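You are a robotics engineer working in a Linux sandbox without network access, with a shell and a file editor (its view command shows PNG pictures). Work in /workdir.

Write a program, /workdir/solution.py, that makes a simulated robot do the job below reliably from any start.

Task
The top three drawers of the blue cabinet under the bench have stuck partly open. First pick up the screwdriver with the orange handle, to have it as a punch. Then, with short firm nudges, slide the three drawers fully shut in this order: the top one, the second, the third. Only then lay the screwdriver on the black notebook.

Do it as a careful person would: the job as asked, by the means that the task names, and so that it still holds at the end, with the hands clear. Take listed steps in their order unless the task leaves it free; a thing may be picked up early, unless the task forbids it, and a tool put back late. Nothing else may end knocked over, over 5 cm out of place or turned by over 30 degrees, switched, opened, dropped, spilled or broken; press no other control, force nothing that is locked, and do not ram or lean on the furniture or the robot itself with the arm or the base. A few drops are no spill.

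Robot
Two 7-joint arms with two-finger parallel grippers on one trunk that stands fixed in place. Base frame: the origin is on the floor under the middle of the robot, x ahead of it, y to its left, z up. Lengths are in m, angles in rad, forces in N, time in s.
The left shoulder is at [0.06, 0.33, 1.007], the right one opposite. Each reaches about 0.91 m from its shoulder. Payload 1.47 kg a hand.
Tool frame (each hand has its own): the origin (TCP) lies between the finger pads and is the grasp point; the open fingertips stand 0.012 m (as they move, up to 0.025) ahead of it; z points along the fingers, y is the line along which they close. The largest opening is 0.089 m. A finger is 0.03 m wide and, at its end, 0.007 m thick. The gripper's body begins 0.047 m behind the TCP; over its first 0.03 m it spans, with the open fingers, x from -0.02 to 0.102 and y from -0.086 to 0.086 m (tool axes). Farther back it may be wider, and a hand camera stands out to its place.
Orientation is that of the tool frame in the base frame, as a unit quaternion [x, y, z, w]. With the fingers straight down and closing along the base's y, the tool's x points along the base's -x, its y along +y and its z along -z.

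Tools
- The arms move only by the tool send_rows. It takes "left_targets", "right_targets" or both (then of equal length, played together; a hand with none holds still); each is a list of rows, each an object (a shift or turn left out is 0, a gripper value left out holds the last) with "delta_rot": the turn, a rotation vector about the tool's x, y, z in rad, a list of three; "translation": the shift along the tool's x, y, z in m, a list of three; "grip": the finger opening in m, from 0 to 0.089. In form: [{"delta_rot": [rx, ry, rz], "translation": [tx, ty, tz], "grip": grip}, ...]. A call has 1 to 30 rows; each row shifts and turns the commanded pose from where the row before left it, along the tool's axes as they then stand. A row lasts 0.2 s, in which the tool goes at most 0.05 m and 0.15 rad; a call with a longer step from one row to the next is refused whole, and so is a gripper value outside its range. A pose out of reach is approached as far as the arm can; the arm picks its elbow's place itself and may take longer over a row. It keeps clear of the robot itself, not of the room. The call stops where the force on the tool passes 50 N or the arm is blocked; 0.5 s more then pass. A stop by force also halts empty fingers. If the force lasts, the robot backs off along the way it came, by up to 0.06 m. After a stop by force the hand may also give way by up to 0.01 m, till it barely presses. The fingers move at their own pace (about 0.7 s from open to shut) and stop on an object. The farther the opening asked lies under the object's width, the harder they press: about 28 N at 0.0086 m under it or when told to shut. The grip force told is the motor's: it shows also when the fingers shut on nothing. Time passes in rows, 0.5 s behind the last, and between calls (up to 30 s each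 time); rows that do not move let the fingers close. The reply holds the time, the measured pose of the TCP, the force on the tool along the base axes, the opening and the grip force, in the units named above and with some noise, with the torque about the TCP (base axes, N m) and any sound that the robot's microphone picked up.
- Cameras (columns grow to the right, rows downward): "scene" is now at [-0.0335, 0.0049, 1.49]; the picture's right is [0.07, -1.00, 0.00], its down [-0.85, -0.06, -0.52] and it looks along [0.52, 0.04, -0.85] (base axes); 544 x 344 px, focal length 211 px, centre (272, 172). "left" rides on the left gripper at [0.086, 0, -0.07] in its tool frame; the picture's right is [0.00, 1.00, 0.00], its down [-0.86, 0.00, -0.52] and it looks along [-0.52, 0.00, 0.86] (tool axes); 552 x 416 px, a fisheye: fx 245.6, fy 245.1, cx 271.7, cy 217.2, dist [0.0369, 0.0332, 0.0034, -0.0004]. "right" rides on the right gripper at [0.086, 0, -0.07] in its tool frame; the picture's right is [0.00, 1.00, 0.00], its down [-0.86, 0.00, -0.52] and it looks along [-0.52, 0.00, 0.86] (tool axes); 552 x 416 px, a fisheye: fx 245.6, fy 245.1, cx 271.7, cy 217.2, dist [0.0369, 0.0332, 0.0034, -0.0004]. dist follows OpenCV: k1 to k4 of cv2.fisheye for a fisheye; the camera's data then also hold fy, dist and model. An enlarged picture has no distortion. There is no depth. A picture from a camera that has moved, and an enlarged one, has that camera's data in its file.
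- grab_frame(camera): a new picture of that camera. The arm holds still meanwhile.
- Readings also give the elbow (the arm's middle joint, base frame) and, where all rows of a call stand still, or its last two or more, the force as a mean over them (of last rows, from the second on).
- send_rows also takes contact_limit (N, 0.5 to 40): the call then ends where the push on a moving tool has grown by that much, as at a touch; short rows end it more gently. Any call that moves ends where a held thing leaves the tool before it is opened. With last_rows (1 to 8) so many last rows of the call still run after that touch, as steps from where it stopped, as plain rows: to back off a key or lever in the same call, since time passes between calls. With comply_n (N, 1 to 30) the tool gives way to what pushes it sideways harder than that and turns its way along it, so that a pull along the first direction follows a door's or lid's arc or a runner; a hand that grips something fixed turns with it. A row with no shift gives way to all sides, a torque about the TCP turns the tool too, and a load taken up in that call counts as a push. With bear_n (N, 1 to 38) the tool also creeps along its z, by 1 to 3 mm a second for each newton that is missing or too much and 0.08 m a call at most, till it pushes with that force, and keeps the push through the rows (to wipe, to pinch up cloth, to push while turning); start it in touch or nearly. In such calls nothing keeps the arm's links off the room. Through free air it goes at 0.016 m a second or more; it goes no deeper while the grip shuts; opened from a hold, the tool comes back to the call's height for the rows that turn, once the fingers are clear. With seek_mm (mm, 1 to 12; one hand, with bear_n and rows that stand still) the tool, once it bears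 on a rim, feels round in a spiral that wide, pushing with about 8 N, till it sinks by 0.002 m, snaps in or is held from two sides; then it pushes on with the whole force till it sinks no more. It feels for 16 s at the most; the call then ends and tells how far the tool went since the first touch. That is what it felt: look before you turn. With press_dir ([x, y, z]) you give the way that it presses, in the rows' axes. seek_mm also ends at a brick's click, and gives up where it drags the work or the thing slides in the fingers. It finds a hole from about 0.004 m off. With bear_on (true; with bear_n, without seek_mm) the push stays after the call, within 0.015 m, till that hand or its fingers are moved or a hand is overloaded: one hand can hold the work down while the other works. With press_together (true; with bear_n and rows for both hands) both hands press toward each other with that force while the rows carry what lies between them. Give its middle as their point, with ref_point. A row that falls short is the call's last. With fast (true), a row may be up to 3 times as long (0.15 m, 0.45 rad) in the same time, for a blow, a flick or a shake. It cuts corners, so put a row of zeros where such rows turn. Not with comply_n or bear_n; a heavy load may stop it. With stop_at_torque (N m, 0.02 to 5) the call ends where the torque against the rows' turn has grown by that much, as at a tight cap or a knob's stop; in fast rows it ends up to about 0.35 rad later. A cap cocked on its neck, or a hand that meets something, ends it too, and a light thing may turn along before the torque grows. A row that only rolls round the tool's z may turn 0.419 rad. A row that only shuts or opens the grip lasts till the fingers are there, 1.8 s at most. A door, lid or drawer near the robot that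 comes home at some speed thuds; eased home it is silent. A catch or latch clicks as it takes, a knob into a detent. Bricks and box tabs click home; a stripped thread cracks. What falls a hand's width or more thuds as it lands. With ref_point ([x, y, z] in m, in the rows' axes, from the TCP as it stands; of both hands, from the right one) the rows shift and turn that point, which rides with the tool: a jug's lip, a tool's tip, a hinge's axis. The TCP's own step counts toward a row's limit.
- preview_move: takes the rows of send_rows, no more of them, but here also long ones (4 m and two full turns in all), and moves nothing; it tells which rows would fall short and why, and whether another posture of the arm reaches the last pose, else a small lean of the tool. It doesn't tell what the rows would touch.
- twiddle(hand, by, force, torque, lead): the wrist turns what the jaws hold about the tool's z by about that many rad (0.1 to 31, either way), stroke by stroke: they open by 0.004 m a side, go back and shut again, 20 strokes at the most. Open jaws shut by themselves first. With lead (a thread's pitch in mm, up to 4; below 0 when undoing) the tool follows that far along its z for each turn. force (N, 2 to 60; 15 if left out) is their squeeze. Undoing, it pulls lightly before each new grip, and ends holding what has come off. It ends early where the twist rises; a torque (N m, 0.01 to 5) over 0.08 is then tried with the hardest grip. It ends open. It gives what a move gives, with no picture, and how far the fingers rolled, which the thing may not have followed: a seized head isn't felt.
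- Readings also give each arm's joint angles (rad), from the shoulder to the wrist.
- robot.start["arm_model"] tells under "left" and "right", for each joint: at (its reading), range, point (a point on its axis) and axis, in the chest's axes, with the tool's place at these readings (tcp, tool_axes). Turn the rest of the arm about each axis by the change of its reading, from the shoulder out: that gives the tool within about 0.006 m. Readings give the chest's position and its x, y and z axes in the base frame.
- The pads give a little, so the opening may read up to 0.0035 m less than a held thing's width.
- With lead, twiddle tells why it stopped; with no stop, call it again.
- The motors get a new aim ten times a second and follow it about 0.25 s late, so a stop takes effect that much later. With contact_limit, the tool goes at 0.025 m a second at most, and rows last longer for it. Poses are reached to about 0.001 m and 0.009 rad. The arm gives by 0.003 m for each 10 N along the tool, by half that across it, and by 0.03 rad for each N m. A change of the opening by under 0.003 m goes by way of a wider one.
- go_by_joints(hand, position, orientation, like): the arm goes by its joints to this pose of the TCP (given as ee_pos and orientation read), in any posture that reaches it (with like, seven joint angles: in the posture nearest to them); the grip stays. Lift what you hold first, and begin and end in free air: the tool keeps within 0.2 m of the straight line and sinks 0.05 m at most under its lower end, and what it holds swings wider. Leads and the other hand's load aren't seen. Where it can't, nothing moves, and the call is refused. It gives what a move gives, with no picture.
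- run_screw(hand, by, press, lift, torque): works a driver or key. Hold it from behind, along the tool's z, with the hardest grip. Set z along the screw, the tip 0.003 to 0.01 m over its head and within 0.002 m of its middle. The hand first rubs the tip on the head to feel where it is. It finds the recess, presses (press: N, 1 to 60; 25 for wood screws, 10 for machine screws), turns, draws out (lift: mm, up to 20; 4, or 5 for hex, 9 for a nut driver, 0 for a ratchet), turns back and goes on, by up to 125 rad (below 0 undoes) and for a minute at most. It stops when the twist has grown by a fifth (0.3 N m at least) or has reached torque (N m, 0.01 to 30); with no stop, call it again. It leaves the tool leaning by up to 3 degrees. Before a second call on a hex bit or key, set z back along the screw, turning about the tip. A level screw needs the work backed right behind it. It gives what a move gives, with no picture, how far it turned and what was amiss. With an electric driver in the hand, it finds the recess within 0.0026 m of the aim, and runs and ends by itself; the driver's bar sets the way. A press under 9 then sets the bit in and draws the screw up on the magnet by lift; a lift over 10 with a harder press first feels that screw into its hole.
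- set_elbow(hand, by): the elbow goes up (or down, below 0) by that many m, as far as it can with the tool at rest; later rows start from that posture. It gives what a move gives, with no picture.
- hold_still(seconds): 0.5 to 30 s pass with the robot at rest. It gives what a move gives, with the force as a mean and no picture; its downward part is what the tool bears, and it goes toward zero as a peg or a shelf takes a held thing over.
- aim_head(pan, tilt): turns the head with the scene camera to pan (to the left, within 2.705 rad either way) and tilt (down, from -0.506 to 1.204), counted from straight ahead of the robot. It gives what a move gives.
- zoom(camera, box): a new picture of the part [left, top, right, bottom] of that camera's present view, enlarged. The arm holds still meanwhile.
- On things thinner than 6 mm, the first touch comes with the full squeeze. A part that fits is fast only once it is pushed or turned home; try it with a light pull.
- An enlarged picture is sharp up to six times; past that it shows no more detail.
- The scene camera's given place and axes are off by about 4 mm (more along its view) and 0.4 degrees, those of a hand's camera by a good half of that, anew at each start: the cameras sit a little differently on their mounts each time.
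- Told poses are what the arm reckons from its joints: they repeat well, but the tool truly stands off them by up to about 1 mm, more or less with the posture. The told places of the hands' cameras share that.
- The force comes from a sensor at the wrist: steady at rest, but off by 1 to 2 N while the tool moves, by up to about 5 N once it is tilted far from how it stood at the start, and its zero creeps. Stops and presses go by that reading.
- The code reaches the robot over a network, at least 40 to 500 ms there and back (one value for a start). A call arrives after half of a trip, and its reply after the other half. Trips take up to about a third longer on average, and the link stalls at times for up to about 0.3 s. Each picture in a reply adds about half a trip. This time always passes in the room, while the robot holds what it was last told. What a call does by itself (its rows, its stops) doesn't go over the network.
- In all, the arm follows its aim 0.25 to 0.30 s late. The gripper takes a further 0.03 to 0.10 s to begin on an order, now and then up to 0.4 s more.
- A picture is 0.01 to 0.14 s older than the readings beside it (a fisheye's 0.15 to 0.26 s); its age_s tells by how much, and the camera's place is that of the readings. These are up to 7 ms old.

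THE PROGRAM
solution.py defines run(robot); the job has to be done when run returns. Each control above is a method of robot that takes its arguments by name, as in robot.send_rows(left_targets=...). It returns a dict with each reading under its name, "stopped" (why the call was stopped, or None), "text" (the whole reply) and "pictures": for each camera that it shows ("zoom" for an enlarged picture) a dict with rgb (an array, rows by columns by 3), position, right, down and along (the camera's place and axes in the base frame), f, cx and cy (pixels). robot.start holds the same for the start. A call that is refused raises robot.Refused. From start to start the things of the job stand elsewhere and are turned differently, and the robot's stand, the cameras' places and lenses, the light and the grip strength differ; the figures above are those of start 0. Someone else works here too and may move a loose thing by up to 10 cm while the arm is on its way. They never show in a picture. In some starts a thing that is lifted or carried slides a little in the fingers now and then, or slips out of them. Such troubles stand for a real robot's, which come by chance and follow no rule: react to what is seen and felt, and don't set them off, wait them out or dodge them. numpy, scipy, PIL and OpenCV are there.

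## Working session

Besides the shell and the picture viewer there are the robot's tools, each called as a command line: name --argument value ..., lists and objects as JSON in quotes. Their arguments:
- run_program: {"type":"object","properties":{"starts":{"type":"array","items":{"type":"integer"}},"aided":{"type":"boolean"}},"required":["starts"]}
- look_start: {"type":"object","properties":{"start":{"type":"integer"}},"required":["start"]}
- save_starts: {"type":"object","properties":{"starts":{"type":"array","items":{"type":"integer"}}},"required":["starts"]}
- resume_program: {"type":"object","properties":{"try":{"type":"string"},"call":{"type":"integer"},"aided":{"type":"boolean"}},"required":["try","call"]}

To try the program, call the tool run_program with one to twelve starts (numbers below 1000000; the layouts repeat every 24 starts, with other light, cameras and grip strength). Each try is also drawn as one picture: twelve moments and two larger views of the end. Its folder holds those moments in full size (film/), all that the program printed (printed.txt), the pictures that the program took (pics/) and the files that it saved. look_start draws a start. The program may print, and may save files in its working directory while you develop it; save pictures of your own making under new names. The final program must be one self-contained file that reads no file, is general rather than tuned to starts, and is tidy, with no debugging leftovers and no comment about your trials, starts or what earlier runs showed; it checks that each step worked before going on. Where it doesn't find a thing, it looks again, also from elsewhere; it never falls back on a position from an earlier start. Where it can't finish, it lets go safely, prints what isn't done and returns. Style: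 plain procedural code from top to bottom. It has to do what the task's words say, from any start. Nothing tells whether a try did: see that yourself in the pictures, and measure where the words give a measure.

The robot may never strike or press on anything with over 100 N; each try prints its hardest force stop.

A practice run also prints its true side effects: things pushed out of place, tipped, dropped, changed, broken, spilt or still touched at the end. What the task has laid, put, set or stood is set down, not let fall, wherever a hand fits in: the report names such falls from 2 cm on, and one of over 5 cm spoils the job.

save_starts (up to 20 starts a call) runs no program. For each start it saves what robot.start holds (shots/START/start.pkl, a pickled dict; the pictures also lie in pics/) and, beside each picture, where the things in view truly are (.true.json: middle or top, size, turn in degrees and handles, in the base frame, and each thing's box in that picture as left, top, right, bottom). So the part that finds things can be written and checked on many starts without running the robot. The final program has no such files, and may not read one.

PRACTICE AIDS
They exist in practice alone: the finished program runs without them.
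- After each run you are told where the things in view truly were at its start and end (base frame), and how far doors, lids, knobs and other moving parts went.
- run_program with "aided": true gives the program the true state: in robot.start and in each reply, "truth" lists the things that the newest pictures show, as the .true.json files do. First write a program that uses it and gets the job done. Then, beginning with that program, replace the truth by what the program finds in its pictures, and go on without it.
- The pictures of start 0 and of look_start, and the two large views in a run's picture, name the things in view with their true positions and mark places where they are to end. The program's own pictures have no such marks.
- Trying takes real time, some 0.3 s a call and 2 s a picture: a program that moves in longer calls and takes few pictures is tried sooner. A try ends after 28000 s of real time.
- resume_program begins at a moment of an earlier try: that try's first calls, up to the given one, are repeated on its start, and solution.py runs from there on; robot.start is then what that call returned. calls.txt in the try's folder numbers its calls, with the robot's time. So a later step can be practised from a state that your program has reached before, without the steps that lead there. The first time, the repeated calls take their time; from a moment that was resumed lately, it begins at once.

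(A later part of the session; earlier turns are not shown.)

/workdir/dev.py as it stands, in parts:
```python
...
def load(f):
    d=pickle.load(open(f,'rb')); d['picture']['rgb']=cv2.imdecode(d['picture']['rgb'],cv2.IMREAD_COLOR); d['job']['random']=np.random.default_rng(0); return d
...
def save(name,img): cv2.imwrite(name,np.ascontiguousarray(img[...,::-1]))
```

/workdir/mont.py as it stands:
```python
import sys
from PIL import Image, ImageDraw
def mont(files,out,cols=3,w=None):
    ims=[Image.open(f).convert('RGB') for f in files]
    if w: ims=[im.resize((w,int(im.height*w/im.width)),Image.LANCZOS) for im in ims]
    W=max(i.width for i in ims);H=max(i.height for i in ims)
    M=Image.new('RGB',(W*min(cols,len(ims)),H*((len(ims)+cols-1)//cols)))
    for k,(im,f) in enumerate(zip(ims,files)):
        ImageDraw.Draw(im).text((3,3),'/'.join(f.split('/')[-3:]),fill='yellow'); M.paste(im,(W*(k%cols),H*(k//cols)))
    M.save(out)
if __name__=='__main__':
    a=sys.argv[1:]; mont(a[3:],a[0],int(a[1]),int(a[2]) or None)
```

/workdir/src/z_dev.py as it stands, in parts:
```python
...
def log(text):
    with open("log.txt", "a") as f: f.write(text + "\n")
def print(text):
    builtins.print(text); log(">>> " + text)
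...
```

run_program --starts '[0,2,3,7,14,19]' --aided true

```text
start 0: the program ran to its end; ended at 143 s after 109 calls; force stops 0; side effects: none; picture: runs/012_start0/film.png
truly, at the start (base frame, m): cross screwdriver middle [0.675, 0.024, 0.915], turned 3.0 degrees; top drawer cabinet drawer middle [0.702, 0.066, 0.706], slid to 0.08 (shut 0.0, open 0.375); second drawer cabinet drawer middle [0.688, 0.052, 0.634], slid to 0.1 (shut 0.0, open 0.375); third drawer cabinet drawer middle [0.674, 0.038, 0.562], slid to 0.12 (shut 0.0, open 0.375); notebook middle [0.539, 0.249, 0.906], turned -31.0 degrees
truly, at the end (base frame, m): cross screwdriver middle [0.54, 0.25, 0.928], turned 28.0 degrees; top drawer cabinet drawer middle [0.759, 0.123, 0.706], slid to 0.0 (shut 0.0, open 0.375); second drawer cabinet drawer middle [0.759, 0.123, 0.634], slid to -0.0 (shut 0.0, open 0.375); third drawer cabinet drawer middle [0.759, 0.123, 0.562], slid to -0.0 (shut 0.0, open 0.375); notebook middle [0.539, 0.25, 0.906], turned -31.0 degrees; orange switch cable middle [0.436, 0.784, 1.069]; start button middle [0.5, 0.554, 0.962], slid to -0.0 (shut 0.0, open 0.004); focus button middle [0.541, 0.513, 0.962], slid to -0.0 (shut 0.0, open 0.004); laser switch middle [0.569, 0.615, 0.967], turned to 90.0 degrees (shut 0.0, open 90.0); park button middle [0.582, 0.472, 0.962], slid to -0.0 (shut 0.0, open 0.004); lamp switch middle [0.621, 0.562, 0.967], turned to 90.0 degrees (shut 0.0, open 90.0)
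truly, parts that move: top drawer cabinet drawer slides from 0 (shut) to 375 (open) mm: 80 at the start, 0 to 80 on the way, 0 at the end; second drawer cabinet drawer slides from 0 (shut) to 375 (open) mm: 100 at the start, -0 to 100 on the way, -0 at the end; third drawer cabinet drawer slides from 0 (shut) to 375 (open) mm: 120 at the start, 0 to 120 on the way, -0 at the end; park button slides from 0 (shut) to 4 (open) mm: -0 at the start, -0 to -0 on the way, -0 at the end; reset button slides from 0 (shut) to 4 (open) mm: -0 at the start, -0 to -0 on the way, -0 at the end; focus button slides from 0 (shut) to 4 (open) mm: -0 at the start, -0 to -0 on the way, -0 at the end; emergency stop slides from 0 (shut) to 8 (open) mm: 0 at the start, 0 to 0 on the way, 0 at the end; start button slides from 0 (shut) to 4 (open) mm: -0 at the start, -0 to -0 on the way, -0 at the end
Done: the three drawers are shut and the screwdriver lies on the notebook.

start 2: the program ran to its end; ended at 182 s after 128 calls; force stops 0; side effects: none; picture: runs/012_start2/film.png
truly, at the start (base frame, m): cross screwdriver middle [0.714, -0.084, 0.915], turned -82.0 degrees; top drawer cabinet drawer middle [0.593, -0.2, 0.706], slid to 0.08 (shut 0.0, open 0.375); second drawer cabinet drawer middle [0.573, -0.2, 0.634], slid to 0.1 (shut 0.0, open 0.375); third drawer cabinet drawer middle [0.553, -0.2, 0.562], slid to 0.12 (shut 0.0, open 0.375); notebook middle [0.611, 0.171, 0.906], turned 165.0 degrees; emergency stop middle [0.8, 0.034, 0.984], slid to 0.0 (shut 0.0, open 0.008); reset button middle [0.795, 0.114, 0.962], slid to -0.0 (shut 0.0, open 0.004); park button middle [0.795, 0.172, 0.962], slid to -0.0 (shut 0.0, open 0.004); gauge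 plunger middle [0.821, -0.105, 1.088], slid to -0.0 (shut 0.0, open 0.025)
truly, at the end (base frame, m): cross screwdriver middle [0.608, 0.174, 0.928], turned 44.0 degrees; top drawer cabinet drawer middle [0.673, -0.2, 0.706], slid to -0.0 (shut 0.0, open 0.375); second drawer cabinet drawer middle [0.673, -0.2, 0.634], slid to -0.0 (shut 0.0, open 0.375); third drawer cabinet drawer middle [0.673, -0.2, 0.562], slid to -0.0 (shut 0.0, open 0.375); notebook middle [0.611, 0.171, 0.906], turned 165.0 degrees
truly, parts that move: top drawer cabinet drawer slides from 0 (shut) to 375 (open) mm: 80 at the start, 0 to 80 on the way, -0 at the end; second drawer cabinet drawer slides from 0 (shut) to 375 (open) mm: 100 at the start, -0 to 100 on the way, -0 at the end; third drawer cabinet drawer slides from 0 (shut) to 375 (open) mm: 120 at the start, 0 to 120 on the way, -0 at the end; emergency stop slides from 0 (shut) to 8 (open) mm: 0 at the start, 0 to 0 on the way, 0 at the end; reset button slides from 0 (shut) to 4 (open) mm: -0 at the start, -0 to -0 on the way, -0 at the end; park button slides from 0 (shut) to 4 (open) mm: -0 at the start, -0 to -0 on the way, -0 at the end; gauge plunger slides from 0 (shut) to 25 (open) mm: -0 at the start, -0 to -0 on the way, -0 at the end; start button slides from 0 (shut) to 4 (open) mm: -0 at the start, -0 to -0 on the way, -0 at the end
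Trying again: the fingers did not come down round the handle.
Done: the three drawers are shut and the screwdriver lies on the notebook.

start 3: the program ran to its end; ended at 137 s after 83 calls; force stops 0; side effects: screwdriver on the floor; screwdriver was dropped, not set down; cross screwdriver was let fall 79 cm into its place; picture: runs/012_start3/film.png
truly, at the start (base frame, m): cross screwdriver middle [0.771, -0.066, 0.915], turned -124.0 degrees; top drawer cabinet drawer middle [0.743, -0.05, 0.706], slid to 0.08 (shut 0.0, open 0.375); second drawer cabinet drawer middle [0.723, -0.05, 0.634], slid to 0.1 (shut 0.0, open 0.375); third drawer cabinet drawer middle [0.703, -0.05, 0.562], slid to 0.12 (shut 0.0, open 0.375); notebook middle [0.74, 0.175, 0.906], turned 169.0 degrees
truly, at the end (base frame, m): cross screwdriver middle [0.226, 0.163, 0.034], turned -129.0 degrees; top drawer cabinet drawer middle [0.78, -0.05, 0.706], slid to 0.0433 (shut 0.0, open 0.375); second drawer cabinet drawer middle [0.723, -0.05, 0.634], slid to 0.1 (shut 0.0, open 0.375); third drawer cabinet drawer middle [0.703, -0.05, 0.562], slid to 0.12 (shut 0.0, open 0.375); notebook middle [0.74, 0.175, 0.906], turned 169.0 degrees
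truly, parts that move: top drawer cabinet drawer slides from 0 (shut) to 375 (open) mm: 80 at the start, 43.3 to 80 on the way, 43.3 at the end; second drawer cabinet drawer slides from 0 (shut) to 375 (open) mm: 100 at the start, 100 to 100 on the way, 100 at the end; third drawer cabinet drawer slides from 0 (shut) to 375 (open) mm: 120 at the start, 120 to 120 on the way, 120 at the end; gauge plunger slides from 0 (shut) to 25 (open) mm: -0 at the start, -0 to -0 on the way, -0 at the end; emergency stop slides from 0 (shut) to 8 (open) mm: 0 at the start, 0 to 0 on the way, 0 at the end; bath timer dial turns from 0 (shut) to 90 (open) degrees: 0 at the start, 0 to 0 on the way, 0 at the end; main switch turns from 0 (shut) to 90 (open) degrees: 90 at the start, 90 to 90 on the way, 90 at the end; reset button slides from 0 (shut) to 4 (open) mm: -0 at the start, -0 to -0 on the way, -0 at the end
Trying again: the screwdriver slipped out of the fingers.
Trying again: a move was stopped (right hand): the held thing left the tool; the commanded pose is now the measured one.
Not done, as the screwdriver could not be found.

start 7: the program ran to its end; ended at 308 s after 205 calls; force stops 0; side effects: screwdriver is still touched; picture: runs/012_start7/film.png
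truly, at the start (base frame, m): cross screwdriver middle [0.482, -0.07, 0.915], turned 148.0 degrees; top drawer cabinet drawer middle [0.493, -0.2, 0.706], slid to 0.08 (shut 0.0, open 0.375); second drawer cabinet drawer middle [0.473, -0.2, 0.634], slid to 0.1 (shut 0.0, open 0.375); third drawer cabinet drawer middle [0.453, -0.2, 0.562], slid to 0.12 (shut 0.0, open 0.375); notebook middle [0.554, 0.161, 0.906], turned 6.0 degrees; bath timer dial middle [0.692, -0.465, 0.97], turned to 0.0 degrees (shut 0.0, open 90.0); parts scale tare button middle [0.679, -0.34, 0.919], slid to -0.0 (shut 0.0, open 0.002); bath start button middle [0.692, -0.57, 0.965], slid to -0.0 (shut 0.0, open 0.004); emergency stop middle [0.7, 0.034, 0.984], slid to 0.0 (shut 0.0, open 0.008); gauge plunger middle [0.721, -0.105, 1.088], slid to -0.0 (shut 0.0, open 0.025); reset button middle [0.695, 0.114, 0.962], slid to -0.0 (shut 0.0, open 0.004); bath lid middle [0.785, -0.515, 1.042], turned -90.0 degrees; ultrasonic bath middle [0.759, -0.515, 0.965], turned -90.0 degrees; park button middle [0.695, 0.172, 0.962], slid to -0.0 (shut 0.0, open 0.004)
truly, at the end (base frame, m): cross screwdriver middle [0.188, -0.157, 1.177], turned -179.0 degrees; top drawer cabinet drawer middle [0.573, -0.2, 0.706], slid to 0.0 (shut 0.0, open 0.375); second drawer cabinet drawer middle [0.573, -0.2, 0.634], slid to 0.0001 (shut 0.0, open 0.375); third drawer cabinet drawer middle [0.453, -0.2, 0.562], slid to 0.12 (shut 0.0, open 0.375); notebook middle [0.554, 0.161, 0.906], turned 6.0 degrees
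truly, parts that move: top drawer cabinet drawer slides from 0 (shut) to 375 (open) mm: 80 at the start, 0 to 80 on the way, 0 at the end; second drawer cabinet drawer slides from 0 (shut) to 375 (open) mm: 100 at the start, 0.1 to 100 on the way, 0.1 at the end; third drawer cabinet drawer slides from 0 (shut) to 375 (open) mm: 120 at the start, 120 to 120 on the way, 120 at the end; bath timer dial turns from 0 (shut) to 90 (open) degrees: 0 at the start, 0 to 0 on the way, 0 at the end; parts scale tare button slides from 0 (shut) to 2 (open) mm: -0 at the start, -0 to -0 on the way, -0 at the end; bath start button slides from 0 (shut) to 4 (open) mm: -0 at the start, -0 to -0 on the way, -0 at the end; emergency stop slides from 0 (shut) to 8 (open) mm: 0 at the start, 0 to 0 on the way, 0 at the end; gauge plunger slides from 0 (shut) to 25 (open) mm: -0 at the start, -0 to -0 on the way, -0 at the end
Trying again: the fingers did not come down round the handle.
Trying again: the handle is not to be made out in the fingers.
Trying again: the handle is not to be made out in the fingers.
Trying again: the handle is not to be made out in the fingers.
Trying again: the handle is not to be made out in the fingers.
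Trying again: the handle is not to be made out in the fingers.
Trying again: the handle is not to be made out in the fingers.
Trying again: the handle is not to be made out in the fingers.
Trying again: the handle is not to be made out in the fingers.
Not done, as too many steps went wrong.

start 14: the program ran to its end; ended at 274 s after 191 calls; force stops 0; side effects: screwdriver is still touched; picture: runs/012_start14/film.png
truly, at the start (base frame, m): cross screwdriver middle [0.654, -0.251, 0.915], turned 31.0 degrees; top drawer cabinet drawer middle [0.693, -0.1, 0.706], slid to 0.08 (shut 0.0, open 0.375); second drawer cabinet drawer middle [0.673, -0.1, 0.634], slid to 0.1 (shut 0.0, open 0.375); third drawer cabinet drawer middle [0.653, -0.1, 0.562], slid to 0.12 (shut 0.0, open 0.375); notebook middle [0.697, 0.385, 0.906], turned 134.0 degrees
truly, at the end (base frame, m): cross screwdriver middle [0.485, -0.06, 1.161], turned 0.0 degrees; top drawer cabinet drawer middle [0.773, -0.1, 0.706], slid to -0.0 (shut 0.0, open 0.375); second drawer cabinet drawer middle [0.689, -0.1, 0.634], slid to 0.0837 (shut 0.0, open 0.375); third drawer cabinet drawer middle [0.653, -0.1, 0.562], slid to 0.12 (shut 0.0, open 0.375); notebook middle [0.697, 0.385, 0.906], turned 134.0 degrees
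truly, parts that move: top drawer cabinet drawer slides from 0 (shut) to 375 (open) mm: 80 at the start, 0 to 80 on the way, -0 at the end; second drawer cabinet drawer slides from 0 (shut) to 375 (open) mm: 100 at the start, 83.6 to 100 on the way, 83.7 at the end; third drawer cabinet drawer slides from 0 (shut) to 375 (open) mm: 120 at the start, 120 to 120 on the way, 120 at the end; bath timer dial turns from 0 (shut) to 90 (open) degrees: 0 at the start, 0 to 0 on the way, 0 at the end; bath start button slides from 0 (shut) to 4 (open) mm: -0 at the start, -0 to -0 on the way, -0 at the end; parts scale tare button slides from 0 (shut) to 2 (open) mm: -0 at the start, -0 to -0 on the way, -0 at the end; fourth drawer cabinet drawer slides from 0 (shut) to 375 (open) mm: 0 at the start, 0 to 0 on the way, 0 at the end
Trying again: the handle is not to be made out in the fingers.
Trying again: the handle is not to be made out in the fingers.
Trying again: the handle is not to be made out in the fingers.
Trying again: the handle is not to be made out in the fingers.
Trying again: the handle is not to be made out in the fingers.
Trying again: the handle is not to be made out in the fingers.
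Trying again: the handle is not to be made out in the fingers.
Trying again: the handle is not to be made out in the fingers.
Trying again: the handle is not to be made out in the fingers.
Not done, as too many steps went wrong.

start 19: the program ran to its end; ended at 64 s after 29 calls; force stops 0; side effects: none; picture: runs/012_start19/film.png
truly, at the start (base frame, m): cross screwdriver middle [0.561, -0.152, 0.915], turned 161.0 degrees; top drawer cabinet drawer middle [0.631, -0.136, 0.706], slid to 0.08 (shut 0.0, open 0.375); second drawer cabinet drawer middle [0.617, -0.122, 0.634], slid to 0.1 (shut 0.0, open 0.375); third drawer cabinet drawer middle [0.603, -0.108, 0.562], slid to 0.12 (shut 0.0, open 0.375); notebook middle [0.815, 0.026, 0.906], turned 141.0 degrees; bath timer dial middle [0.585, -0.464, 0.97], turned to 0.0 degrees (shut 0.0, open 90.0)
truly, at the end (base frame, m): cross screwdriver middle [0.561, -0.152, 0.915], turned 161.0 degrees; top drawer cabinet drawer middle [0.631, -0.136, 0.706], slid to 0.08 (shut 0.0, open 0.375); second drawer cabinet drawer middle [0.617, -0.122, 0.634], slid to 0.1 (shut 0.0, open 0.375); third drawer cabinet drawer middle [0.603, -0.108, 0.562], slid to 0.12 (shut 0.0, open 0.375); notebook middle [0.815, 0.026, 0.906], turned 141.0 degrees; extractor switch middle [0.407, -0.655, 1.082], turned to 0.0 degrees (shut 0.0, open 90.0); extractor lid middle [0.468, -0.821, 1.076], turned to -0.0 degrees (shut 0.0, open 100.0); bath start button middle [0.511, -0.539, 0.965], slid to -0.0 (shut 0.0, open 0.004); bath lid middle [0.615, -0.566, 1.042], turned -135.0 degrees
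truly, parts that move: top drawer cabinet drawer slides from 0 (shut) to 375 (open) mm: 80 at the start, 80 to 80 on the way, 80 at the end; second drawer cabinet drawer slides from 0 (shut) to 375 (open) mm: 100 at the start, 100 to 100 on the way, 100 at the end; third drawer cabinet drawer slides from 0 (shut) to 375 (open) mm: 120 at the start, 120 to 120 on the way, 120 at the end; bath timer dial turns from 0 (shut) to 90 (open) degrees: 0 at the start, 0 to 0 on the way, 0 at the end; extractor switch turns from 0 (shut) to 90 (open) degrees: 0 at the start, 0 to 0 on the way, 0 at the end; bath start button slides from 0 (shut) to 4 (open) mm: -0 at the start, -0 to -0 on the way, -0 at the end; parts scale tare button slides from 0 (shut) to 2 (open) mm: -0 at the start, -0 to -0 on the way, -0 at the end; extractor lid turns from 0 (shut) to 100 (open) degrees: -0 at the start, -0 to -0 on the way, -0 at the end
Not done, as the screwdriver could not be found.
```

```bash
cd /workdir; cat > lg.sh <<'E'
#!/bin/sh
grep -v 'command joints\|plan_path' /workdir/runs/$1/log.txt | sed 's/  */ /g; s/np.float64//' | cut -c1-170
E
chmod +x lg.sh; ./lg.sh 012_start3 | head -48; echo; ./lg.sh 012_start2 | grep -v "find_hold" | head -24;  echo; ./lg.sh 012_start14 | head -34
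```

```text
[ 6.7 #0] travel left cost 0.34 at [-0.37 0.712 1.22 ] q [-0.166 -0.278 -0.679 1.508 -0.18 1.847 1.466] (0.0s)
[ 9.0 #0] travel right cost 0.07 at [-0.144 0.05 1.217] q [ 1.489 0.039 -0.729 1.393 -0.235 1.443 -2.381] (0.0s)
[ 9.0 #1] find_openings [0.077 0.096 0.117] eye [-0.255 0.051 1.25 ] origin [ 0.625 -0.052 0. ] yaw 0.34 (0.0s)
[ 9.0 #1] find_notebook [0.102 0.22 0.913] 80 err [-14.309 -5.926] 0.8 (0.9s)
[ 9.0 #1] centre_cabinet True origin [ 0.625 -0.061 0. ] (0.0s)
[ 9.0 #1] find_screwdriver None (0.2s)
[ 11.9 #1] travel right cost 0.99 at [-0.144 0.22 1.137] q [ 1.374 0.531 -0.669 1.032 0.047 1.408 -2.33 ] (0.0s)
[ 11.9 #2] find_openings [0.048 0.043 0.071] eye [-0.252 0.219 1.169] origin [ 0.626 -0.061 0. ] yaw 0.30 (0.0s)
[ 11.9 #2] find_notebook [0.1 0.235 0.913] 79 err [-15.142 -0.305] 0.5 (1.0s)
[ 11.9 #2] find_screwdriver [0.173 0.042 0.915] -125 err [-2.783 0.792 0. ] -1.3 (0.2s)
[ 11.9 #2] choose_grasp ('right', -1, (-0.6331317007977317)) (0.6s)
[ 18.3 #2] travel right cost 0.52 at [0.148 0.007 1.014] q [ 0.536 0.718 -0.426 1.163 0.925 0.907 -1.119] (0.0s)
[ 18.3 #3] find_screwdriver [0.177 0.041 0.915] -124 err [1.003 0.034 0. ] 0.2 (0.2s)
[ 22.6 #3] command right [0.17 0.03 0.93] F [-0.8, -0.1, -0.3] gap 0.0601 (0.0s)
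[ 22.6 #4] find_screwdriver [0.177 0.043 0.915] -123 err [0.426 2.252 0. ] 0.5 (0.2s)
[ 24.2 #5] find_hold mid [-0.421 -0. 24.441] pitch -34.9 true mid [ 0.551 -0.059 20.494] pitch -36.5 y -0.00 0.08 0.1 0.12 (0.2s)
[ 26.3 #6] find_hold mid [-0.047 -0. 23.968] pitch -34.8 true mid [ 0.107 -0.189 20.267] pitch -37.5 y -0.00 0.08 0.1 0.12 (0.2s)
[ 40.9 #6] travel right cost 9.92 at [ 0.09 -0.217 1.019] q [-0.468 0.839 0.658 0.94 0.2 1.479 -1.586] (0.3s)
[ 40.9 #7] find_hold mid [ 0.237 -0. 25.071] pitch -34.7 true mid [ 0.375 -0.17 20.099] pitch -36.8 y -0.00 0.08 0.1 0.12 (0.1s)
[ 46.5 #7] command right [ 0.09 -0.189 0.93 ] F [-0.3, -0.5, -0.2] gap 0.0332 stopped in row 15 (0.0s)
[ 50.1 #8] find_screwdriver [ 0.089 -0.174 0.915] -90 err [-2.267 2.243 0. ] 0.3 (0.3s)
[ 50.1 #8] choose_grasp ('right', 1, (0.3267993877991494)) (6.5s)
[ 64.8 #8] travel right cost 2.36 at [ 0.078 -0.158 1.022] q [ 0.319 0.583 -0.07 1.131 -0.265 1.344 1.91 ] (0.4s)
[ 64.8 #9] find_screwdriver [ 0.092 -0.178 0.915] -89 err [ 0.777 -1.853 0. ] 0.6 (0.2s)
[ 69.1 #9] command right [ 0.089 -0.174 0.932] F [-0.3, 0.3, 0.1] gap 0.0605 (0.0s)
[ 69.1 #10] find_screwdriver [ 0.092 -0.179 0.915] -90 err [ 0.51 -2.818 0. ] -0.1 (0.2s)
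[ 71.3 #11] find_hold mid [-0.227 0. 21.816] pitch 20.3 true mid [-1.458 -0.039 17.461] pitch 18.7 y -0.01 0.08 0.1 0.12 (0.1s)
[ 73.2 #12] find_hold mid [-0.294 -0. 22.086] pitch 20.4 true mid [-1.006 0.385 17.717] pitch 17.7 y -0.01 0.08 0.1 0.12 (0.1s)
[ 73.2 #12] plan_nudges 0 cost 0.16 axis [1. 0. 0.] fingers [ 0.349 -0. -0.937] hinge load 0.00 (0.2s)
[ 78.8 #12] travel right cost 0.16 at [-0.21 0. 0.753] q [ 0.633 0.288 -0.027 2.458 -1.103 0.215 1.668] (0.3s)
[ 78.8 #13] find_hold mid [-1.4 0. 20.743] pitch 17.7 true mid [-1.173 0.391 17.575] pitch 15.8 y -0.01 0.08 0.1 0.12 (0.1s)
[ 81.6 #14] find_hold mid [-1.206 -0. 20.688] pitch 9.4 true mid [-1.302 -0.413 17.399] pitch 8.4 y 0.01 0.08 0.1 0.12 (0.1s)
[ 81.6 #14] plan_nudges 0 cost 0.07 axis [ 1. 0. -0.] fingers [ 0.164 -0. -0.986] hinge load -0.00 (0.2s)
[ 87.2 #14] travel right cost 0.07 at [-0.185 -0. 0.753] q [ 0.305 0.355 0.288 2.352 -0.559 0.358 1.081] (0.2s)
[ 87.2 #15] find_hold mid [-1.291 -0. 21.007] pitch 4.9 true mid [-0.519 0.475 16.961] pitch 3.3 y -0.01 0.08 0.1 0.12 (0.2s)
[ 87.2 #15] plan_nudges 0 cost 0.34 axis [ 1. 0. -0.] fingers [ 0.085 0. -0.996] hinge load -0.00 (0.2s)
[ 89.8 #15] travel right cost 0.34 at [-0.183 0. 0.753] q [ 0.219 0.383 0.377 2.303 -0.438 0.444 0.953] (0.1s)
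[ 89.8 #16] find_hold mid [-0.685 0. 19.969] pitch -2.3 true mid [-0.738 -0.066 16.294] pitch -3.7 y 0.02 0.08 0.1 0.12 (0.1s)
[ 89.8 #16] plan_nudges 0 cost 0.53 axis [ 1. -0. -0.] fingers [-0.041 0.965 -0.259] hinge load 0.00 (0.2s)
[ 95.0 #16] travel right cost 0.53 at [-0.181 -0.019 0.737] q [-1.096 1.444 1.041 2.329 0.205 0.386 -0.609] (0.3s)
[ 95.0 #17] find_hold None (0.2s)
[ 96.4 #18] find_hold None (0.1s)
>>> Trying again: the screwdriver slipped out of the fingers.
>>> Trying again: a move was stopped (right hand): the held thing left the tool; the commanded pose is now the measured one.
[ 106.0 #18] travel right cost 0.17 at [-0.144 0.05 1.217] q [-0.996 -0.132 1.632 1.413 -0.096 1.416 -2.49 ] (0.2s)
[ 106.0 #19] find_openings [0.04 0.096 0.116] eye [-0.25 0.05 1.249] origin [ 0.626 -0.061 0. ] yaw 0.27 (0.0s)
[ 106.0 #19] find_notebook [0.102 0.23 0.913] 79 err [-12.866 -5.463] -0.1 (1.0s)
[ 106.0 #19] find_screwdriver None (0.1s)

[ 6.6 #0] travel left cost 0.34 at [-0.233 0.86 1.22 ] q [-0.166 -0.277 -0.679 1.508 -0.18 1.847 1.466] (0.0s)
[ 7.8 #0] travel right cost 0.04 at [-0.144 0.05 1.217] q [ 1.465 -0.715 -0.342 1.953 -0.579 1.694 -2.074] (0.0s)
[ 7.8 #1] find_openings [0.033 0.05 0.076] eye [-0.249 0.051 1.25 ] origin [ 0.475 -0.202 0. ] yaw 0.05 (0.0s)
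[ 7.8 #1] find_notebook [0.122 0.37 0.913] 75 err [-14.477 -2.936] -0.2 (1.2s)
[ 7.8 #1] centre_cabinet False origin [ 0.475 -0.229 0. ] (0.0s)
[ 7.8 #1] find_screwdriver [0.227 0.204 0.915] -82 err [-4.178 2.763 0. ] -0.3 (0.3s)
[ 7.8 #1] choose_grasp ('left', 1, (0.3267993877991494)) (5.7s)
[ 20.9 #1] travel right cost 0.34 at [-0.226 -0.431 1.22 ] q [-0.166 -0.278 -0.678 1.509 -0.18 1.847 1.467] (0.0s)
[ 26.6 #1] travel left cost 4.40 at [0.214 0.219 1.022] q [ 0.17 0.722 0.517 1.026 -0.244 1.171 -0.885] (0.0s)
[ 26.6 #2] find_screwdriver [0.231 0.201 0.915] -82 err [ 0.195 -0.074 0. ] -0.3 (0.2s)
[ 30.9 #2] command left [0.228 0.205 0.932] F [0.2, 0.0, -0.1] gap 0.0445 (0.0s)
[ 30.9 #3] find_screwdriver [0.235 0.144 0.915] -82 err [-0.972 0.306 0. ] -0.1 (0.2s)
>>> Trying again: the fingers did not come down round the handle.
[ 34.9 #3] travel left cost 0.42 at [-0.144 0.05 1.137] q [ 0.725 0.294 0.64 1.308 -0.544 1.509 -1.794] (0.0s)
[ 34.9 #4] find_openings [0.08 0.1 0.12] eye [-0.256 0.05 1.171] origin [ 0.481 -0.229 0. ] yaw 0.25 (0.0s)
[ 34.9 #4] find_notebook [0.121 0.395 0.913] 75 err [-10.819 -4.502] -0.2 (1.1s)
[ 34.9 #4] centre_cabinet True origin [ 0.481 -0.214 0. ] (0.0s)
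[ 34.9 #4] find_screwdriver None (0.1s)
[ 38.1 #4] travel left cost 0.10 at [-0.144 0.3 1.217] q [ 0.822 -0.488 0.064 1.877 -0.262 1.507 -2.27 ] (0.0s)
[ 38.1 #5] find_openings [0.079 0.099 0.12 ] eye [-0.251 0.299 1.251] origin [ 0.482 -0.214 0. ] yaw 0.06 (0.0s)
[ 38.1 #5] find_notebook [0.121 0.384 0.913] 74 err [-8.13 -1.211] -1.1 (1.1s)
[ 38.1 #5] find_screwdriver [0.234 0.127 0.915] -79 err [ 5.235 -1.888 0. ] 3.3 (0.2s)
[ 38.1 #5] choose_grasp ('right', 1, (0.3267993877991494)) (2.4s)
[ 48.1 #5] travel left cost 0.33 at [-0.231 0.874 1.22 ] q [-0.166 -0.277 -0.679 1.508 -0.18 1.847 1.466] (0.0s)

[ 6.7 #0] travel left cost 0.34 at [-0.329 0.801 1.22 ] q [-0.167 -0.278 -0.678 1.509 -0.18 1.847 1.466] (0.0s)
[ 16.0 #0] travel right cost 0.40 at [-0.144 0.05 1.217] q [ 0.671 -0.29 0.02 1.73 -0.237 1.409 -2.445] (0.0s)
[ 16.0 #1] find_openings [0.079 0.099 0.12 ] eye [-0.247 0.051 1.25 ] origin [ 0.574 -0.142 0. ] yaw -0.04 (0.0s)
[ 16.0 #1] find_notebook [0.109 0.521 0.913] 44 err [-14.043 -5.842] -0.5 (1.1s)
[ 16.0 #1] centre_cabinet True origin [ 0.574 -0.109 0. ] (0.0s)
[ 16.0 #1] find_screwdriver [ 0.026 -0.17 0.915] 28 err [-6.177 2.01 0. ] -3.0 (0.2s)
[ 16.0 #1] choose_grasp ('right', 1, (0.7631317007977318)) (6.5s)
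[ 28.4 #1] travel right cost 0.55 at [-0.012 -0.19 1.014] q [ 0.055 -0.256 -0.047 2.411 0.721 0.451 -1.056] (0.0s)
[ 28.4 #2] find_screwdriver [ 0.033 -0.171 0.915] 31 err [0.689 1.268 0. ] 0.0 (0.2s)
[ 33.1 #2] command right [ 0.022 -0.177 0.929] F [0.2, -0.3, 0.8] gap 0.0601 (0.0s)
[ 33.1 #3] find_screwdriver [ 0.032 -0.171 0.915] 31 err [-0.119 0.991 0. ] -0.1 (0.2s)
[ 35.5 #4] find_hold mid [ 1.609 -0. 17.883] pitch 47.4 true mid [ 0.085 -0.108 18.825] pitch 43.6 y 0.00 0.08 0.1 0.12 (0.1s)
[ 37.8 #5] find_hold mid [ 1.748 -0. 18.02 ] pitch 46.5 true mid [ 0.492 -0.135 18.605] pitch 43.4 y 0.00 0.08 0.1 0.12 (0.2s)
[ 37.8 #5] plan_nudges 0 cost 0.45 axis [1. 0. 0.] fingers [ 0.726 -0.291 -0.624] hinge load 0.00 (0.2s)
[ 47.5 #5] travel right cost 0.45 at [-0.248 0.005 0.742] q [ 1.304 0.309 -0.166 2.619 -1.425 0.858 2.285] (0.7s)
[ 47.5 #6] find_hold mid [ 1.95 -0. 17.635] pitch 44.8 true mid [ 0.158 -0.251 19.183] pitch 43.7 y 0.01 0.08 0.1 0.12 (0.1s)
[ 51.1 #7] find_hold mid [ 1.552 -0. 17.433] pitch 44.9 true mid [ 0.019 -0.265 19.038] pitch 42.4 y 0.01 0.0607 0.1 0.12 (0.1s)
[ 54.6 #8] find_hold mid [ 1.315 -0. 17.126] pitch 43.1 true mid [-0.874 0.318 18.219] pitch 42.4 y 0.00 0.0341 0.1 0.12 (0.1s)
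[ 57.2 #8] command right [-0.158 0. 0.733] F [0.3, 0.2, -0.4] gap 0.0332 heard: click (0.0s)
[ 62.3 #8] command right [-0.144 0.001 0.733] F [-0.4, 0.2, -0.6] gap 0.0332 stopped in row 11 (0.0s)
[ 63.7 #8] plan_nudges 1 cost 0.42 axis [ 0.927 0.34 -0.158] fingers [ 0.634 -0.077 -0.77 ] hinge load -0.00 (0.2s)
[ 68.8 #8] travel right cost 0.42 at [-0.254 0.007 0.698] q [ 1.452 0.406 -0.476 2.629 -1.892 0.469 2.355] (0.3s)
[ 68.8 #9] find_hold mid [ 1.628 -0. 16.827] pitch 39.3 true mid [-0.158 0.031 18.116] pitch 41.5 y 0.01 -0.0 0.1 0.12 (0.1s)
[ 72.4 #10] find_hold mid [ 0.473 -0. 16.993] pitch 43.0 true mid [-0.779 0.385 18.046] pitch 43.5 y -0.02 -0.0 0.0981 0.12 (0.2s)
[ 75.8 #11] find_hold mid [-0.133 -0. 17.065] pitch 47.1 true mid [-1.328 -0.068 18.094] pitch 50.6 y -0.02 -0.0 0.0974 0.12 0.0 (0.1s)
[ 75.8 #11] plan_nudges 1 cost 0.33 axis [ 0.927 0.34 -0.158] fingers [ 0.679 -0.039 -0.733] hinge load -0.00 (0.1s)
[ 82.2 #11] travel right cost 0.33 at [-0.208 -0.053 0.698] q [ 1.151 0.387 -0.391 2.684 -2.325 0.577 2.57 ] (0.1s)
[ 82.2 #12] find_hold mid [-0.358 -0. 18.158] pitch 57.6 true mid [-1.114 -0.618 18.469] pitch 59.8 y 0.00 -0.0 0.0965 0.12 (0.1s)
[ 82.2 #12] plan_nudges 1 cost 0.46 axis [ 0.927 0.241 -0.287] fingers [ 0.783 -0.207 -0.587] hinge load -0.00 (0.1s)
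[ 85.7 #12] travel right cost 0.46 at [-0.211 -0.034 0.716] q [ 1.263 0.414 -0.278 2.657 -1.828 0.814 2.005] (0.3s)
[ 85.7 #13] find_hold mid [-0.187 -0. 19.1 ] pitch 60.7 true mid [-1.348 0.132 19.341] pitch 61.8 y -0.01 -0.0 0.0927 0.12 (0.1s)
[ 89.5 #14] find_hold mid [ 0.23 -0. 18.227] pitch 89.2 true mid [-2.688 0.188 20.795] pitch 89.8 y 0.01 -0.0 0.0898 0.12 0.0 (0.2s)
[ 89.5 #14] plan_nudges 1 cost 1.34 axis [ 0.927 -0.097 -0.362] fingers [ 0.927 -0.084 -0.365] hinge load 0.00 (0.2s)
[ 97.0 #14] travel right cost 1.34 at [-0.191 0.017 0.724] q [ 1.503 0.605 -0.346 2.552 -1.855 1.007 1.34 ] (0.4s)
```

```bash
cd /workdir; ls -d runs/00[5-9]*; for r in runs/006* runs/008*; do echo == $r; cut -c1-150 $r/printed.txt | head -42; done; grep -n "" runs/012_start14/calls.txt | sed -n '14,50p' | tr '\n' ';'
```

```text
runs/005_start11
runs/006_start11
runs/007_start11
runs/008_start11
runs/009_start14
== runs/006_start11
 t 6.2 p [0.2494, 0.6, 1.2001] F [-0.3, 0.0, 0.0] T [0.0, -0.04, 0.0] gap 0.0888 0.0 q [-0.637, -0.408, -0.22, 1.749, -0.086, 1.791, 2.286] None
{'stopped': None, 'text': "right hand would fall short: row 2 (row 2: the arm would meet the robot's body; short by 0.395 m and 0.0 rad; no clear post
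 t 11.7 p [0.5708, -0.1269, 0.9252] F [-0.2, -0.7, 2.8] T [0.0, -0.02, 0.0] gap 0.0332 27.8 q [2.52, -0.707, -1.855, 1.735, -0.712, 1.262, -2.808] Non
shut handle in tool [0.0007 0.0003 0.0102] centre [-0.0552  0.0001  0.0101] yaw 29.0 tilt 0 [0.9, 0.931] [0.08, 0.1, 0.12]
 t 13.4 p [0.5709, -0.1265, 1.0343] F [0.0, 0.1, -0.5] T [-0.02, 0.04, 0.0] gap 0.0324 27.7 q [2.548, -0.625, -1.773, 1.499, -0.609, 1.515, -2.88] Non
lifted handle in tool [ 0.001  -0.      0.0103] centre [-0.0554  0.0007  0.0101] yaw 29.0 tilt 6 [1.007, 1.042] [0.08, 0.1, 0.12]
over handle in tool [0.0011 0.0003 0.0101] centre [-0.0559 -0.0004  0.0104] yaw 0.0 tilt 6 [1.002, 1.037] [0.08, 0.1, 0.12]
(45, 0) t 18.8 p [0.2956, -0.1122, 0.7421] F [0.3, 0.4, -0.6] T [-0.09, 0.05, 0.0] gap 0.0316 28.0 q [2.482, -0.342, -1.902, 2.723, -0.848, 0.443, -2.
before handle in tool [ 0.001  -0.0001  0.0101] centre [-0.0556 -0.0004  0.01  ] yaw 45.0 tilt 9 [0.713, 0.751] [0.08, 0.1, 0.12]
0 t 20.1 p [0.3047, -0.1124, 0.7418] F [0.2, -0.1, -0.5] T [-0.02, 0.05, 0.0] gap 0.0316 27.8 q [2.499, -0.365, -1.934, 2.697, -0.86, 0.461, -2.58] No
1 t 21.3 p [0.3133, -0.1126, 0.7422] F [0.0, 0.0, -0.7] T [-0.02, 0.02, 0.0] gap 0.0316 28.2 q [2.506, -0.382, -1.953, 2.672, -0.866, 0.478, -2.594] N
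2 t 22.5 p [0.3228, -0.1126, 0.7414] F [-0.1, 0.2, -1.3] T [-0.09, 0.08, 0.03] gap 0.0316 27.6 q [2.524, -0.405, -1.981, 2.644, -0.88, 0.496, -2.602] 
pushed handle in tool [0.0008 0.0003 0.0104] centre [-0.0558  0.0003  0.0101] yaw 45.0 tilt 10 [0.712, 0.75] [0.08, 0.1, 0.12]
back handle in tool [0.0015 0.     0.0102] centre [-0.055  0.     0.01 ] yaw 45.0 tilt 9 [0.712, 0.751] [0.08, 0.1, 0.12]
(60, 0) t 24.8 p [0.3288, -0.136, 0.7422] F [0.3, 0.2, -0.5] T [-0.06, 0.05, 0.0] gap 0.0316 27.9 q [2.344, -0.463, -1.894, 2.669, -0.972, 0.534, -2.8
before handle in tool [0.0012 0.0002 0.0102] centre [-0.0552  0.0003  0.0101] yaw 60.0 tilt 10 [0.712, 0.751] [0.08, 0.1, 0.12]
0 t 26.1 p [0.3378, -0.1361, 0.7415] F [0.1, 0.1, -0.7] T [-0.05, 0.03, 0.01] gap 0.0316 27.9 q [2.363, -0.48, -1.92, 2.641, -0.977, 0.55, -2.883] Non
1 t 27.3 p [0.3467, -0.1362, 0.742] F [0.3, 0.5, -1.4] T [-0.15, 0.07, 0.0] gap 0.0316 28.0 q [2.374, -0.497, -1.936, 2.615, -0.979, 0.565, -2.896] No
2 t 28.7 p [0.3557, -0.1357, 0.7412] F [-0.2, 0.3, -1.5] T [-0.16, 0.11, 0.05] gap 0.0316 28.4 q [2.396, -0.517, -1.958, 2.587, -0.988, 0.583, -2.904]
pushed handle in tool [ 0.0014 -0.      0.0102] centre [-0.055 -0.     0.011] yaw 60.0 tilt 10 [0.711, 0.75] [0.08, 0.1, 0.12]
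back handle in tool [ 0.0006 -0.0002  0.0105] centre [-0.0558 -0.      0.0106] yaw 60.0 tilt 10 [0.712, 0.75] [0.08, 0.1, 0.12]
(0, 25) t 32.4 p [0.2694, 0.0001, 0.8081] F [0.3, -0.2, -0.9] T [0.01, 0.05, -0.02] gap 0.0316 27.8 q [2.793, -0.599, -1.916, 2.271, -0.265, 0.963, -2
before handle in tool [ 0.001  -0.0001  0.0105] centre [-0.0554 -0.0001  0.0104] yaw 0.0 tilt 28 [0.713, 0.836] [0.08, 0.1, 0.12]
0 t 33.7 p [0.2779, 0.0003, 0.8078] F [0.2, 0.0, -0.8] T [-0.02, 0.07, 0.0] gap 0.0316 27.9 q [2.81, -0.599, -1.943, 2.248, -0.26, 0.974, -2.077] None
1 t 34.9 p [0.2868, -0.0002, 0.8077] F [0.1, 0.2, -0.7] T [-0.04, 0.05, 0.01] gap 0.0316 27.8 q [2.817, -0.613, -1.957, 2.224, -0.272, 0.99, -2.084] N
2 t 36.1 p [0.2951, 0.0002, 0.8072] F [-1.3, -0.3, -2.2] T [-0.04, 0.4, -0.04] gap 0.0316 27.4 q [2.829, -0.634, -1.976, 2.19, -0.281, 1.014, -2.089] 
pushed handle in tool [ 0.0006 -0.0002  0.0105] centre [-0.0553 -0.0002  0.0113] yaw 0.0 tilt 29 [0.71, 0.836] [0.0799, 0.1, 0.12]
back handle in tool [0.001  0.0002 0.011 ] centre [-0.0558  0.      0.0119] yaw 0.0 tilt 29 [0.712, 0.836] [0.0799, 0.1, 0.12]
(40, 25) t 39.0 p [0.3013, -0.0891, 0.808] F [0.1, 0.2, -0.9] T [-0.07, 0.05, -0.01] gap 0.0316 27.8 q [2.67, -0.59, -1.854, 2.271, -0.508, 1.225, -2.
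before handle in tool [0.0009 0.0005 0.0103] centre [-0.0554  0.      0.0117] yaw 40.0 tilt 28 [0.712, 0.836] [0.0799, 0.1, 0.12]
0 t 40.3 p [0.3099, -0.0892, 0.8074] F [0.2, 0.0, -0.7] T [-0.03, 0.05, -0.02] gap 0.0316 27.7 q [2.684, -0.604, -1.874, 2.246, -0.52, 1.237, -2.642] 
1 t 41.5 p [0.3194, -0.0891, 0.8068] F [0.1, 0.1, -0.7] T [-0.05, 0.04, -0.01] gap 0.0316 28.2 q [2.698, -0.62, -1.894, 2.218, -0.532, 1.251, -2.651] 
2 t 42.8 p [0.3268, -0.0896, 0.8069] F [-1.6, -0.3, -2.4] T [-0.22, 0.32, 0.08] gap 0.0316 27.9 q [2.709, -0.654, -1.902, 2.185, -0.555, 1.283, -2.649
pushed handle in tool [ 0.0008 -0.0002  0.0102] centre [-0.0553 -0.0001  0.0122] yaw 40.0 tilt 29 [0.709, 0.836] [0.0799, 0.1, 0.12]
back handle in tool [0.0007 0.0004 0.0107] centre [-0.0555  0.0015  0.0121] yaw 40.0 tilt 29 [0.71, 0.835] [0.0799, 0.1, 0.12]
(0, 40) t 45.8 p [0.2927, 0.0009, 0.841] F [0.2, -0.3, -0.9] T [0.02, 0.07, -0.03] gap 0.0316 27.9 q [2.84, -0.754, -1.981, 2.012, -0.157, 1.281, -2.1
before handle in tool [0.0014 0.0001 0.0103] centre [-0.0559 -0.0001  0.0119] yaw 0.0 tilt 43 [0.715, 0.878] [0.0799, 0.1, 0.12]
0 t 47.1 p [0.301, 0.0011, 0.8411] F [0.0, 0.0, -0.8] T [-0.03, 0.05, 0.0] gap 0.0316 28.0 q [2.85, -0.768, -1.991, 1.983, -0.169, 1.299, -2.159] None
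1 t 48.3 p [0.3105, 0.0013, 0.8409] F [0.1, 0.0, -0.9] T [-0.02, 0.07, -0.01] gap 0.0316 27.6 q [2.862, -0.785, -2.004, 1.948, -0.18, 1.318, -2.162] N
2 t 49.5 p [0.319, 0.0007, 0.8405] F [-0.9, -0.4, -1.9] T [-0.06, 0.33, -0.04] gap 0.0316 27.7 q [2.873, -0.806, -2.018, 1.911, -0.188, 1.344, -2.166]
pushed handle in tool [0.0005 0.0003 0.0102] centre [-0.0561  0.0001  0.012 ] yaw 0.0 tilt 44 [0.713, 0.878] [0.0799, 0.1, 0.12]
back handle in tool [ 0.0006 -0.0004  0.0109] centre [-0.0553  0.0003  0.0125] yaw 0.0 tilt 43 [0.714, 0.878] [0.0799, 0.1, 0.12]
== runs/008_start11
    shut handle [-0.0005 -0.0003  0.0104] centre [-0.057   0.0003  0.0103] yaw 29.0 tilt 0 [0.9, 0.931] [0.08, 0.1, 0.12]
    lifted handle [-0.0009 -0.0001  0.0106] centre [-0.0569 -0.0004  0.0094] yaw 29.0 tilt 0 [1.009, 1.04] [0.08, 0.1, 0.12]
    over handle [-0.0002  0.0002  0.0107] centre [-0.0572  0.0003  0.0099] yaw 0.0 tilt 0 [1.004, 1.035] [0.08, 0.1, 0.12]
(45, 0)
    before handle [0.0005 0.0004 0.0116] centre [-0.0554 -0.0003  0.0184] yaw 45.0 tilt 12 [0.708, 0.769] [0.08, 0.1, 0.12]
       [0.3087, -0.1126, 0.756] [0.17, 0.04, -0.7] [-0.02, 0.02, 0.0] 0.0316 None
       [0.3182, -0.1121, 0.7564] [0.02, 0.08, -0.86] [-0.05, 0.02, 0.0] 0.0316 None
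    pushed handle [0.     0.0002 0.0114] centre [-0.0559 -0.0003  0.0181] yaw 45.0 tilt 12 [0.708, 0.769] [0.08, 0.1, 0.12]
    back handle [ 0.0001 -0.      0.0112] centre [-0.0558 -0.0005  0.0179] yaw 45.0 tilt 12 [0.708, 0.769] [0.08, 0.1, 0.12]
(60, 0)
    before handle [ 0.0007 -0.0001  0.0117] centre [-0.0562 -0.0006  0.018 ] yaw 60.0 tilt 12 [0.711, 0.77] [0.08, 0.1, 0.12]
       [0.3417, -0.1367, 0.757] [0.2, 0.0, -0.75] [-0.04, 0.03, 0.0] 0.0316 None
       [0.3506, -0.1371, 0.757] [0.26, 0.25, -0.86] [-0.07, 0.03, 0.0] 0.0316 None
    pushed handle [-0.0002 -0.0002  0.012 ] centre [-0.0557 -0.0003  0.0183] yaw 60.0 tilt 12 [0.71, 0.769] [0.08, 0.1, 0.12]
    back handle [0.0003 0.0004 0.011 ] centre [-0.0558 -0.0006  0.0173] yaw 60.0 tilt 12 [0.71, 0.769] [0.08, 0.1, 0.12]
(0, 25)
    before handle [0.0003 0.0002 0.0114] centre [-0.056  -0.0002  0.0178] yaw 0.0 tilt 34 [0.713, 0.853] [0.08, 0.1, 0.12]
       [0.2813, 0.0003, 0.8232] [0.25, -0.03, -0.73] [-0.01, 0.06, 0.0] 0.0316 None
       [0.2904, 0.0003, 0.8233] [0.24, -0.01, -0.73] [-0.01, 0.05, -0.01] 0.0316 None
    pushed handle [ 0.0005 -0.0003  0.0116] centre [-0.0566 -0.0002  0.018 ] yaw 0.0 tilt 33 [0.714, 0.853] [0.08, 0.1, 0.12]
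    back handle [0.0002 0.     0.012 ] centre [-0.0555  0.0001  0.018 ] yaw 0.0 tilt 33 [0.714, 0.852] [0.08, 0.1, 0.12]
(40, 25)
    before handle [-0.0006  0.0002  0.0114] centre [-0.056  -0.0007  0.0174] yaw 40.0 tilt 33 [0.713, 0.852] [0.08, 0.1, 0.12]
       [0.3138, -0.089, 0.8223] [0.25, 0.07, -0.75] [-0.03, 0.05, -0.03] 0.0316 None
       [0.3239, -0.0891, 0.8229] [0.21, 0.06, -0.87] [-0.05, 0.03, -0.01] 0.0316 None
    pushed handle [-0.0002  0.0003  0.0119] centre [-0.0562 -0.      0.0179] yaw 40.0 tilt 33 [0.714, 0.852] [0.08, 0.1, 0.12]
    back handle [-0.0001  0.0003  0.0112] centre [-0.0565  0.0001  0.0181] yaw 40.0 tilt 33 [0.714, 0.852] [0.08, 0.1, 0.12]
(0, 40)
    before handle [0.0005 0.0002 0.0118] centre [-0.0555 -0.0009  0.0208] yaw 0.0 tilt 51 [0.714, 0.893] [0.08, 0.1, 0.12]
       [0.3072, 0.0007, 0.8553] [0.18, 0.01, -0.73] [-0.04, 0.04, 0.01] 0.0316 None
       [0.3164, -0.0, 0.8559] [0.22, 0.08, -0.78] [-0.02, 0.05, 0.0] 0.0316 None
    pushed handle [ 0.0007 -0.0001  0.0122] centre [-0.0553 -0.0002  0.0212] yaw 0.0 tilt 50 [0.714, 0.893] [0.08, 0.1, 0.12]
    back handle [0.0001 0.0003 0.0119] centre [-0.0559  0.0001  0.0211] yaw 0.0 tilt 50 [0.714, 0.893] [0.08, 0.1, 0.12]
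(45, 40)
    before handle [0.0003 0.     0.0115] centre [-0.0556  0.      0.0205] yaw 45.0 tilt 51 [0.715, 0.895] [0.08, 0.1, 0.12]
       [0.3396, -0.0799, 0.8571] [0.19, 0.07, -0.67] [-0.04, 0.04, -0.02] 0.0316 None
       [0.3487, -0.0799, 0.8565] [0.25, 0.11, -0.96] [-0.04, 0.04, -0.03] 0.0316 None
    pushed handle [ 0.0009 -0.0003  0.0119] centre [-0.055  -0.0003  0.021 ] yaw 44.0 tilt 51 [0.715, 0.894] [0.08, 0.1, 0.12]
    back handle [0.0005 0.0001 0.0125] centre [-0.0559 -0.0006  0.0212] yaw 44.0 tilt 51 [0.716, 0.895] [0.08, 0.1, 0.12]
(0, 55)
    before handle [0.0005 0.     0.0128] centre [-0.0549 -0.0001  0.0207] yaw 0.0 tilt 65 [0.723, 0.924] [0.08, 0.1, 0.12]
       [0.3392, 0.0002, 0.8806] [0.13, -0.13, -0.88] [-0.02, 0.05, -0.02] 0.0316 None
14:14 35.5 s send_rows;15:15 35.8 s grab_frame;16:16 37.8 s send_rows;17:17 38.1 s grab_frame;18:18 42.0 s go_by_joints;19:19 44.6 s go_by_joints;20:20 46.3 s go_by_joints;21:21 47.5 s go_by_joints;22:22 47.7 s grab_frame;23:23 49.0 s send_rows;24:24 50.1 s send_rows;25:25 51.1 s send_rows;26:26 51.3 s grab_frame;27:27 52.6 s send_rows;28:28 53.6 s send_rows;29:29 54.6 s send_rows;30:30 54.9 s grab_frame;31:31 56.1 s send_rows;32:32 57.2 s send_rows;33:33 58.2 s send_rows;34:34 59.2 s send_rows;35:35 62.3 s send_rows;36:36 63.7 s send_rows;37:37 65.5 s go_by_joints;38:38 66.6 s go_by_joints;39:39 67.7 s go_by_joints;40:40 68.8 s go_by_joints;41:41 69.0 s grab_frame;42:42 70.3 s send_rows;43:43 71.4 s send_rows;44:44 72.4 s send_rows;45:45 72.6 s grab_frame;46:46 73.9 s send_rows;47:47 74.8 s send_rows;48:48 75.8 s send_rows;49:49 76.1 s grab_frame;50:50 77.8 s go_by_joints;
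```

```bash
cd /workdir; python3 - <<'E'
from dev import *
k=0
for R,ns in (('runs/012_start3/',(13,14,16)),('runs/012_start14/',(9,10,11))):
  for n in ns:
    d=load(glob.glob(R+f'look_{n:03d}*')[0]); save(f'/tmp/p{k}.png',d['picture']['rgb']); k+=1
    h=d['hand']; r=d['job']['reading']; print(n,r[h+'_contact_force'],r[h+'_torque'],r[h+'_finger_gap'],r[h+'_grasp_force'])
E
python3 mont.py m.png 3 640 /tmp/p[0-5].png
```

```text
13 [-0.5, 0.5, 1.4] [0.02, -0.41, 0.07] 0.0341 28.2
14 [-0.8, -0.2, -0.6] [0.03, -0.05, 0.0] 0.0341 27.4
16 [-0.5, -0.7, -1.0] [0.1, -0.03, 0.01] 0.0341 27.4
9 [0.8, -0.2, -0.7] [0.02, 0.14, 0.0] 0.0332 26.6
10 [0.5, -0.1, -0.7] [-0.01, 0.1, 0.01] 0.0332 27.1
11 [0.5, 0.0, -1.1] [-0.01, 0.06, -0.01] 0.0325 25.1
```

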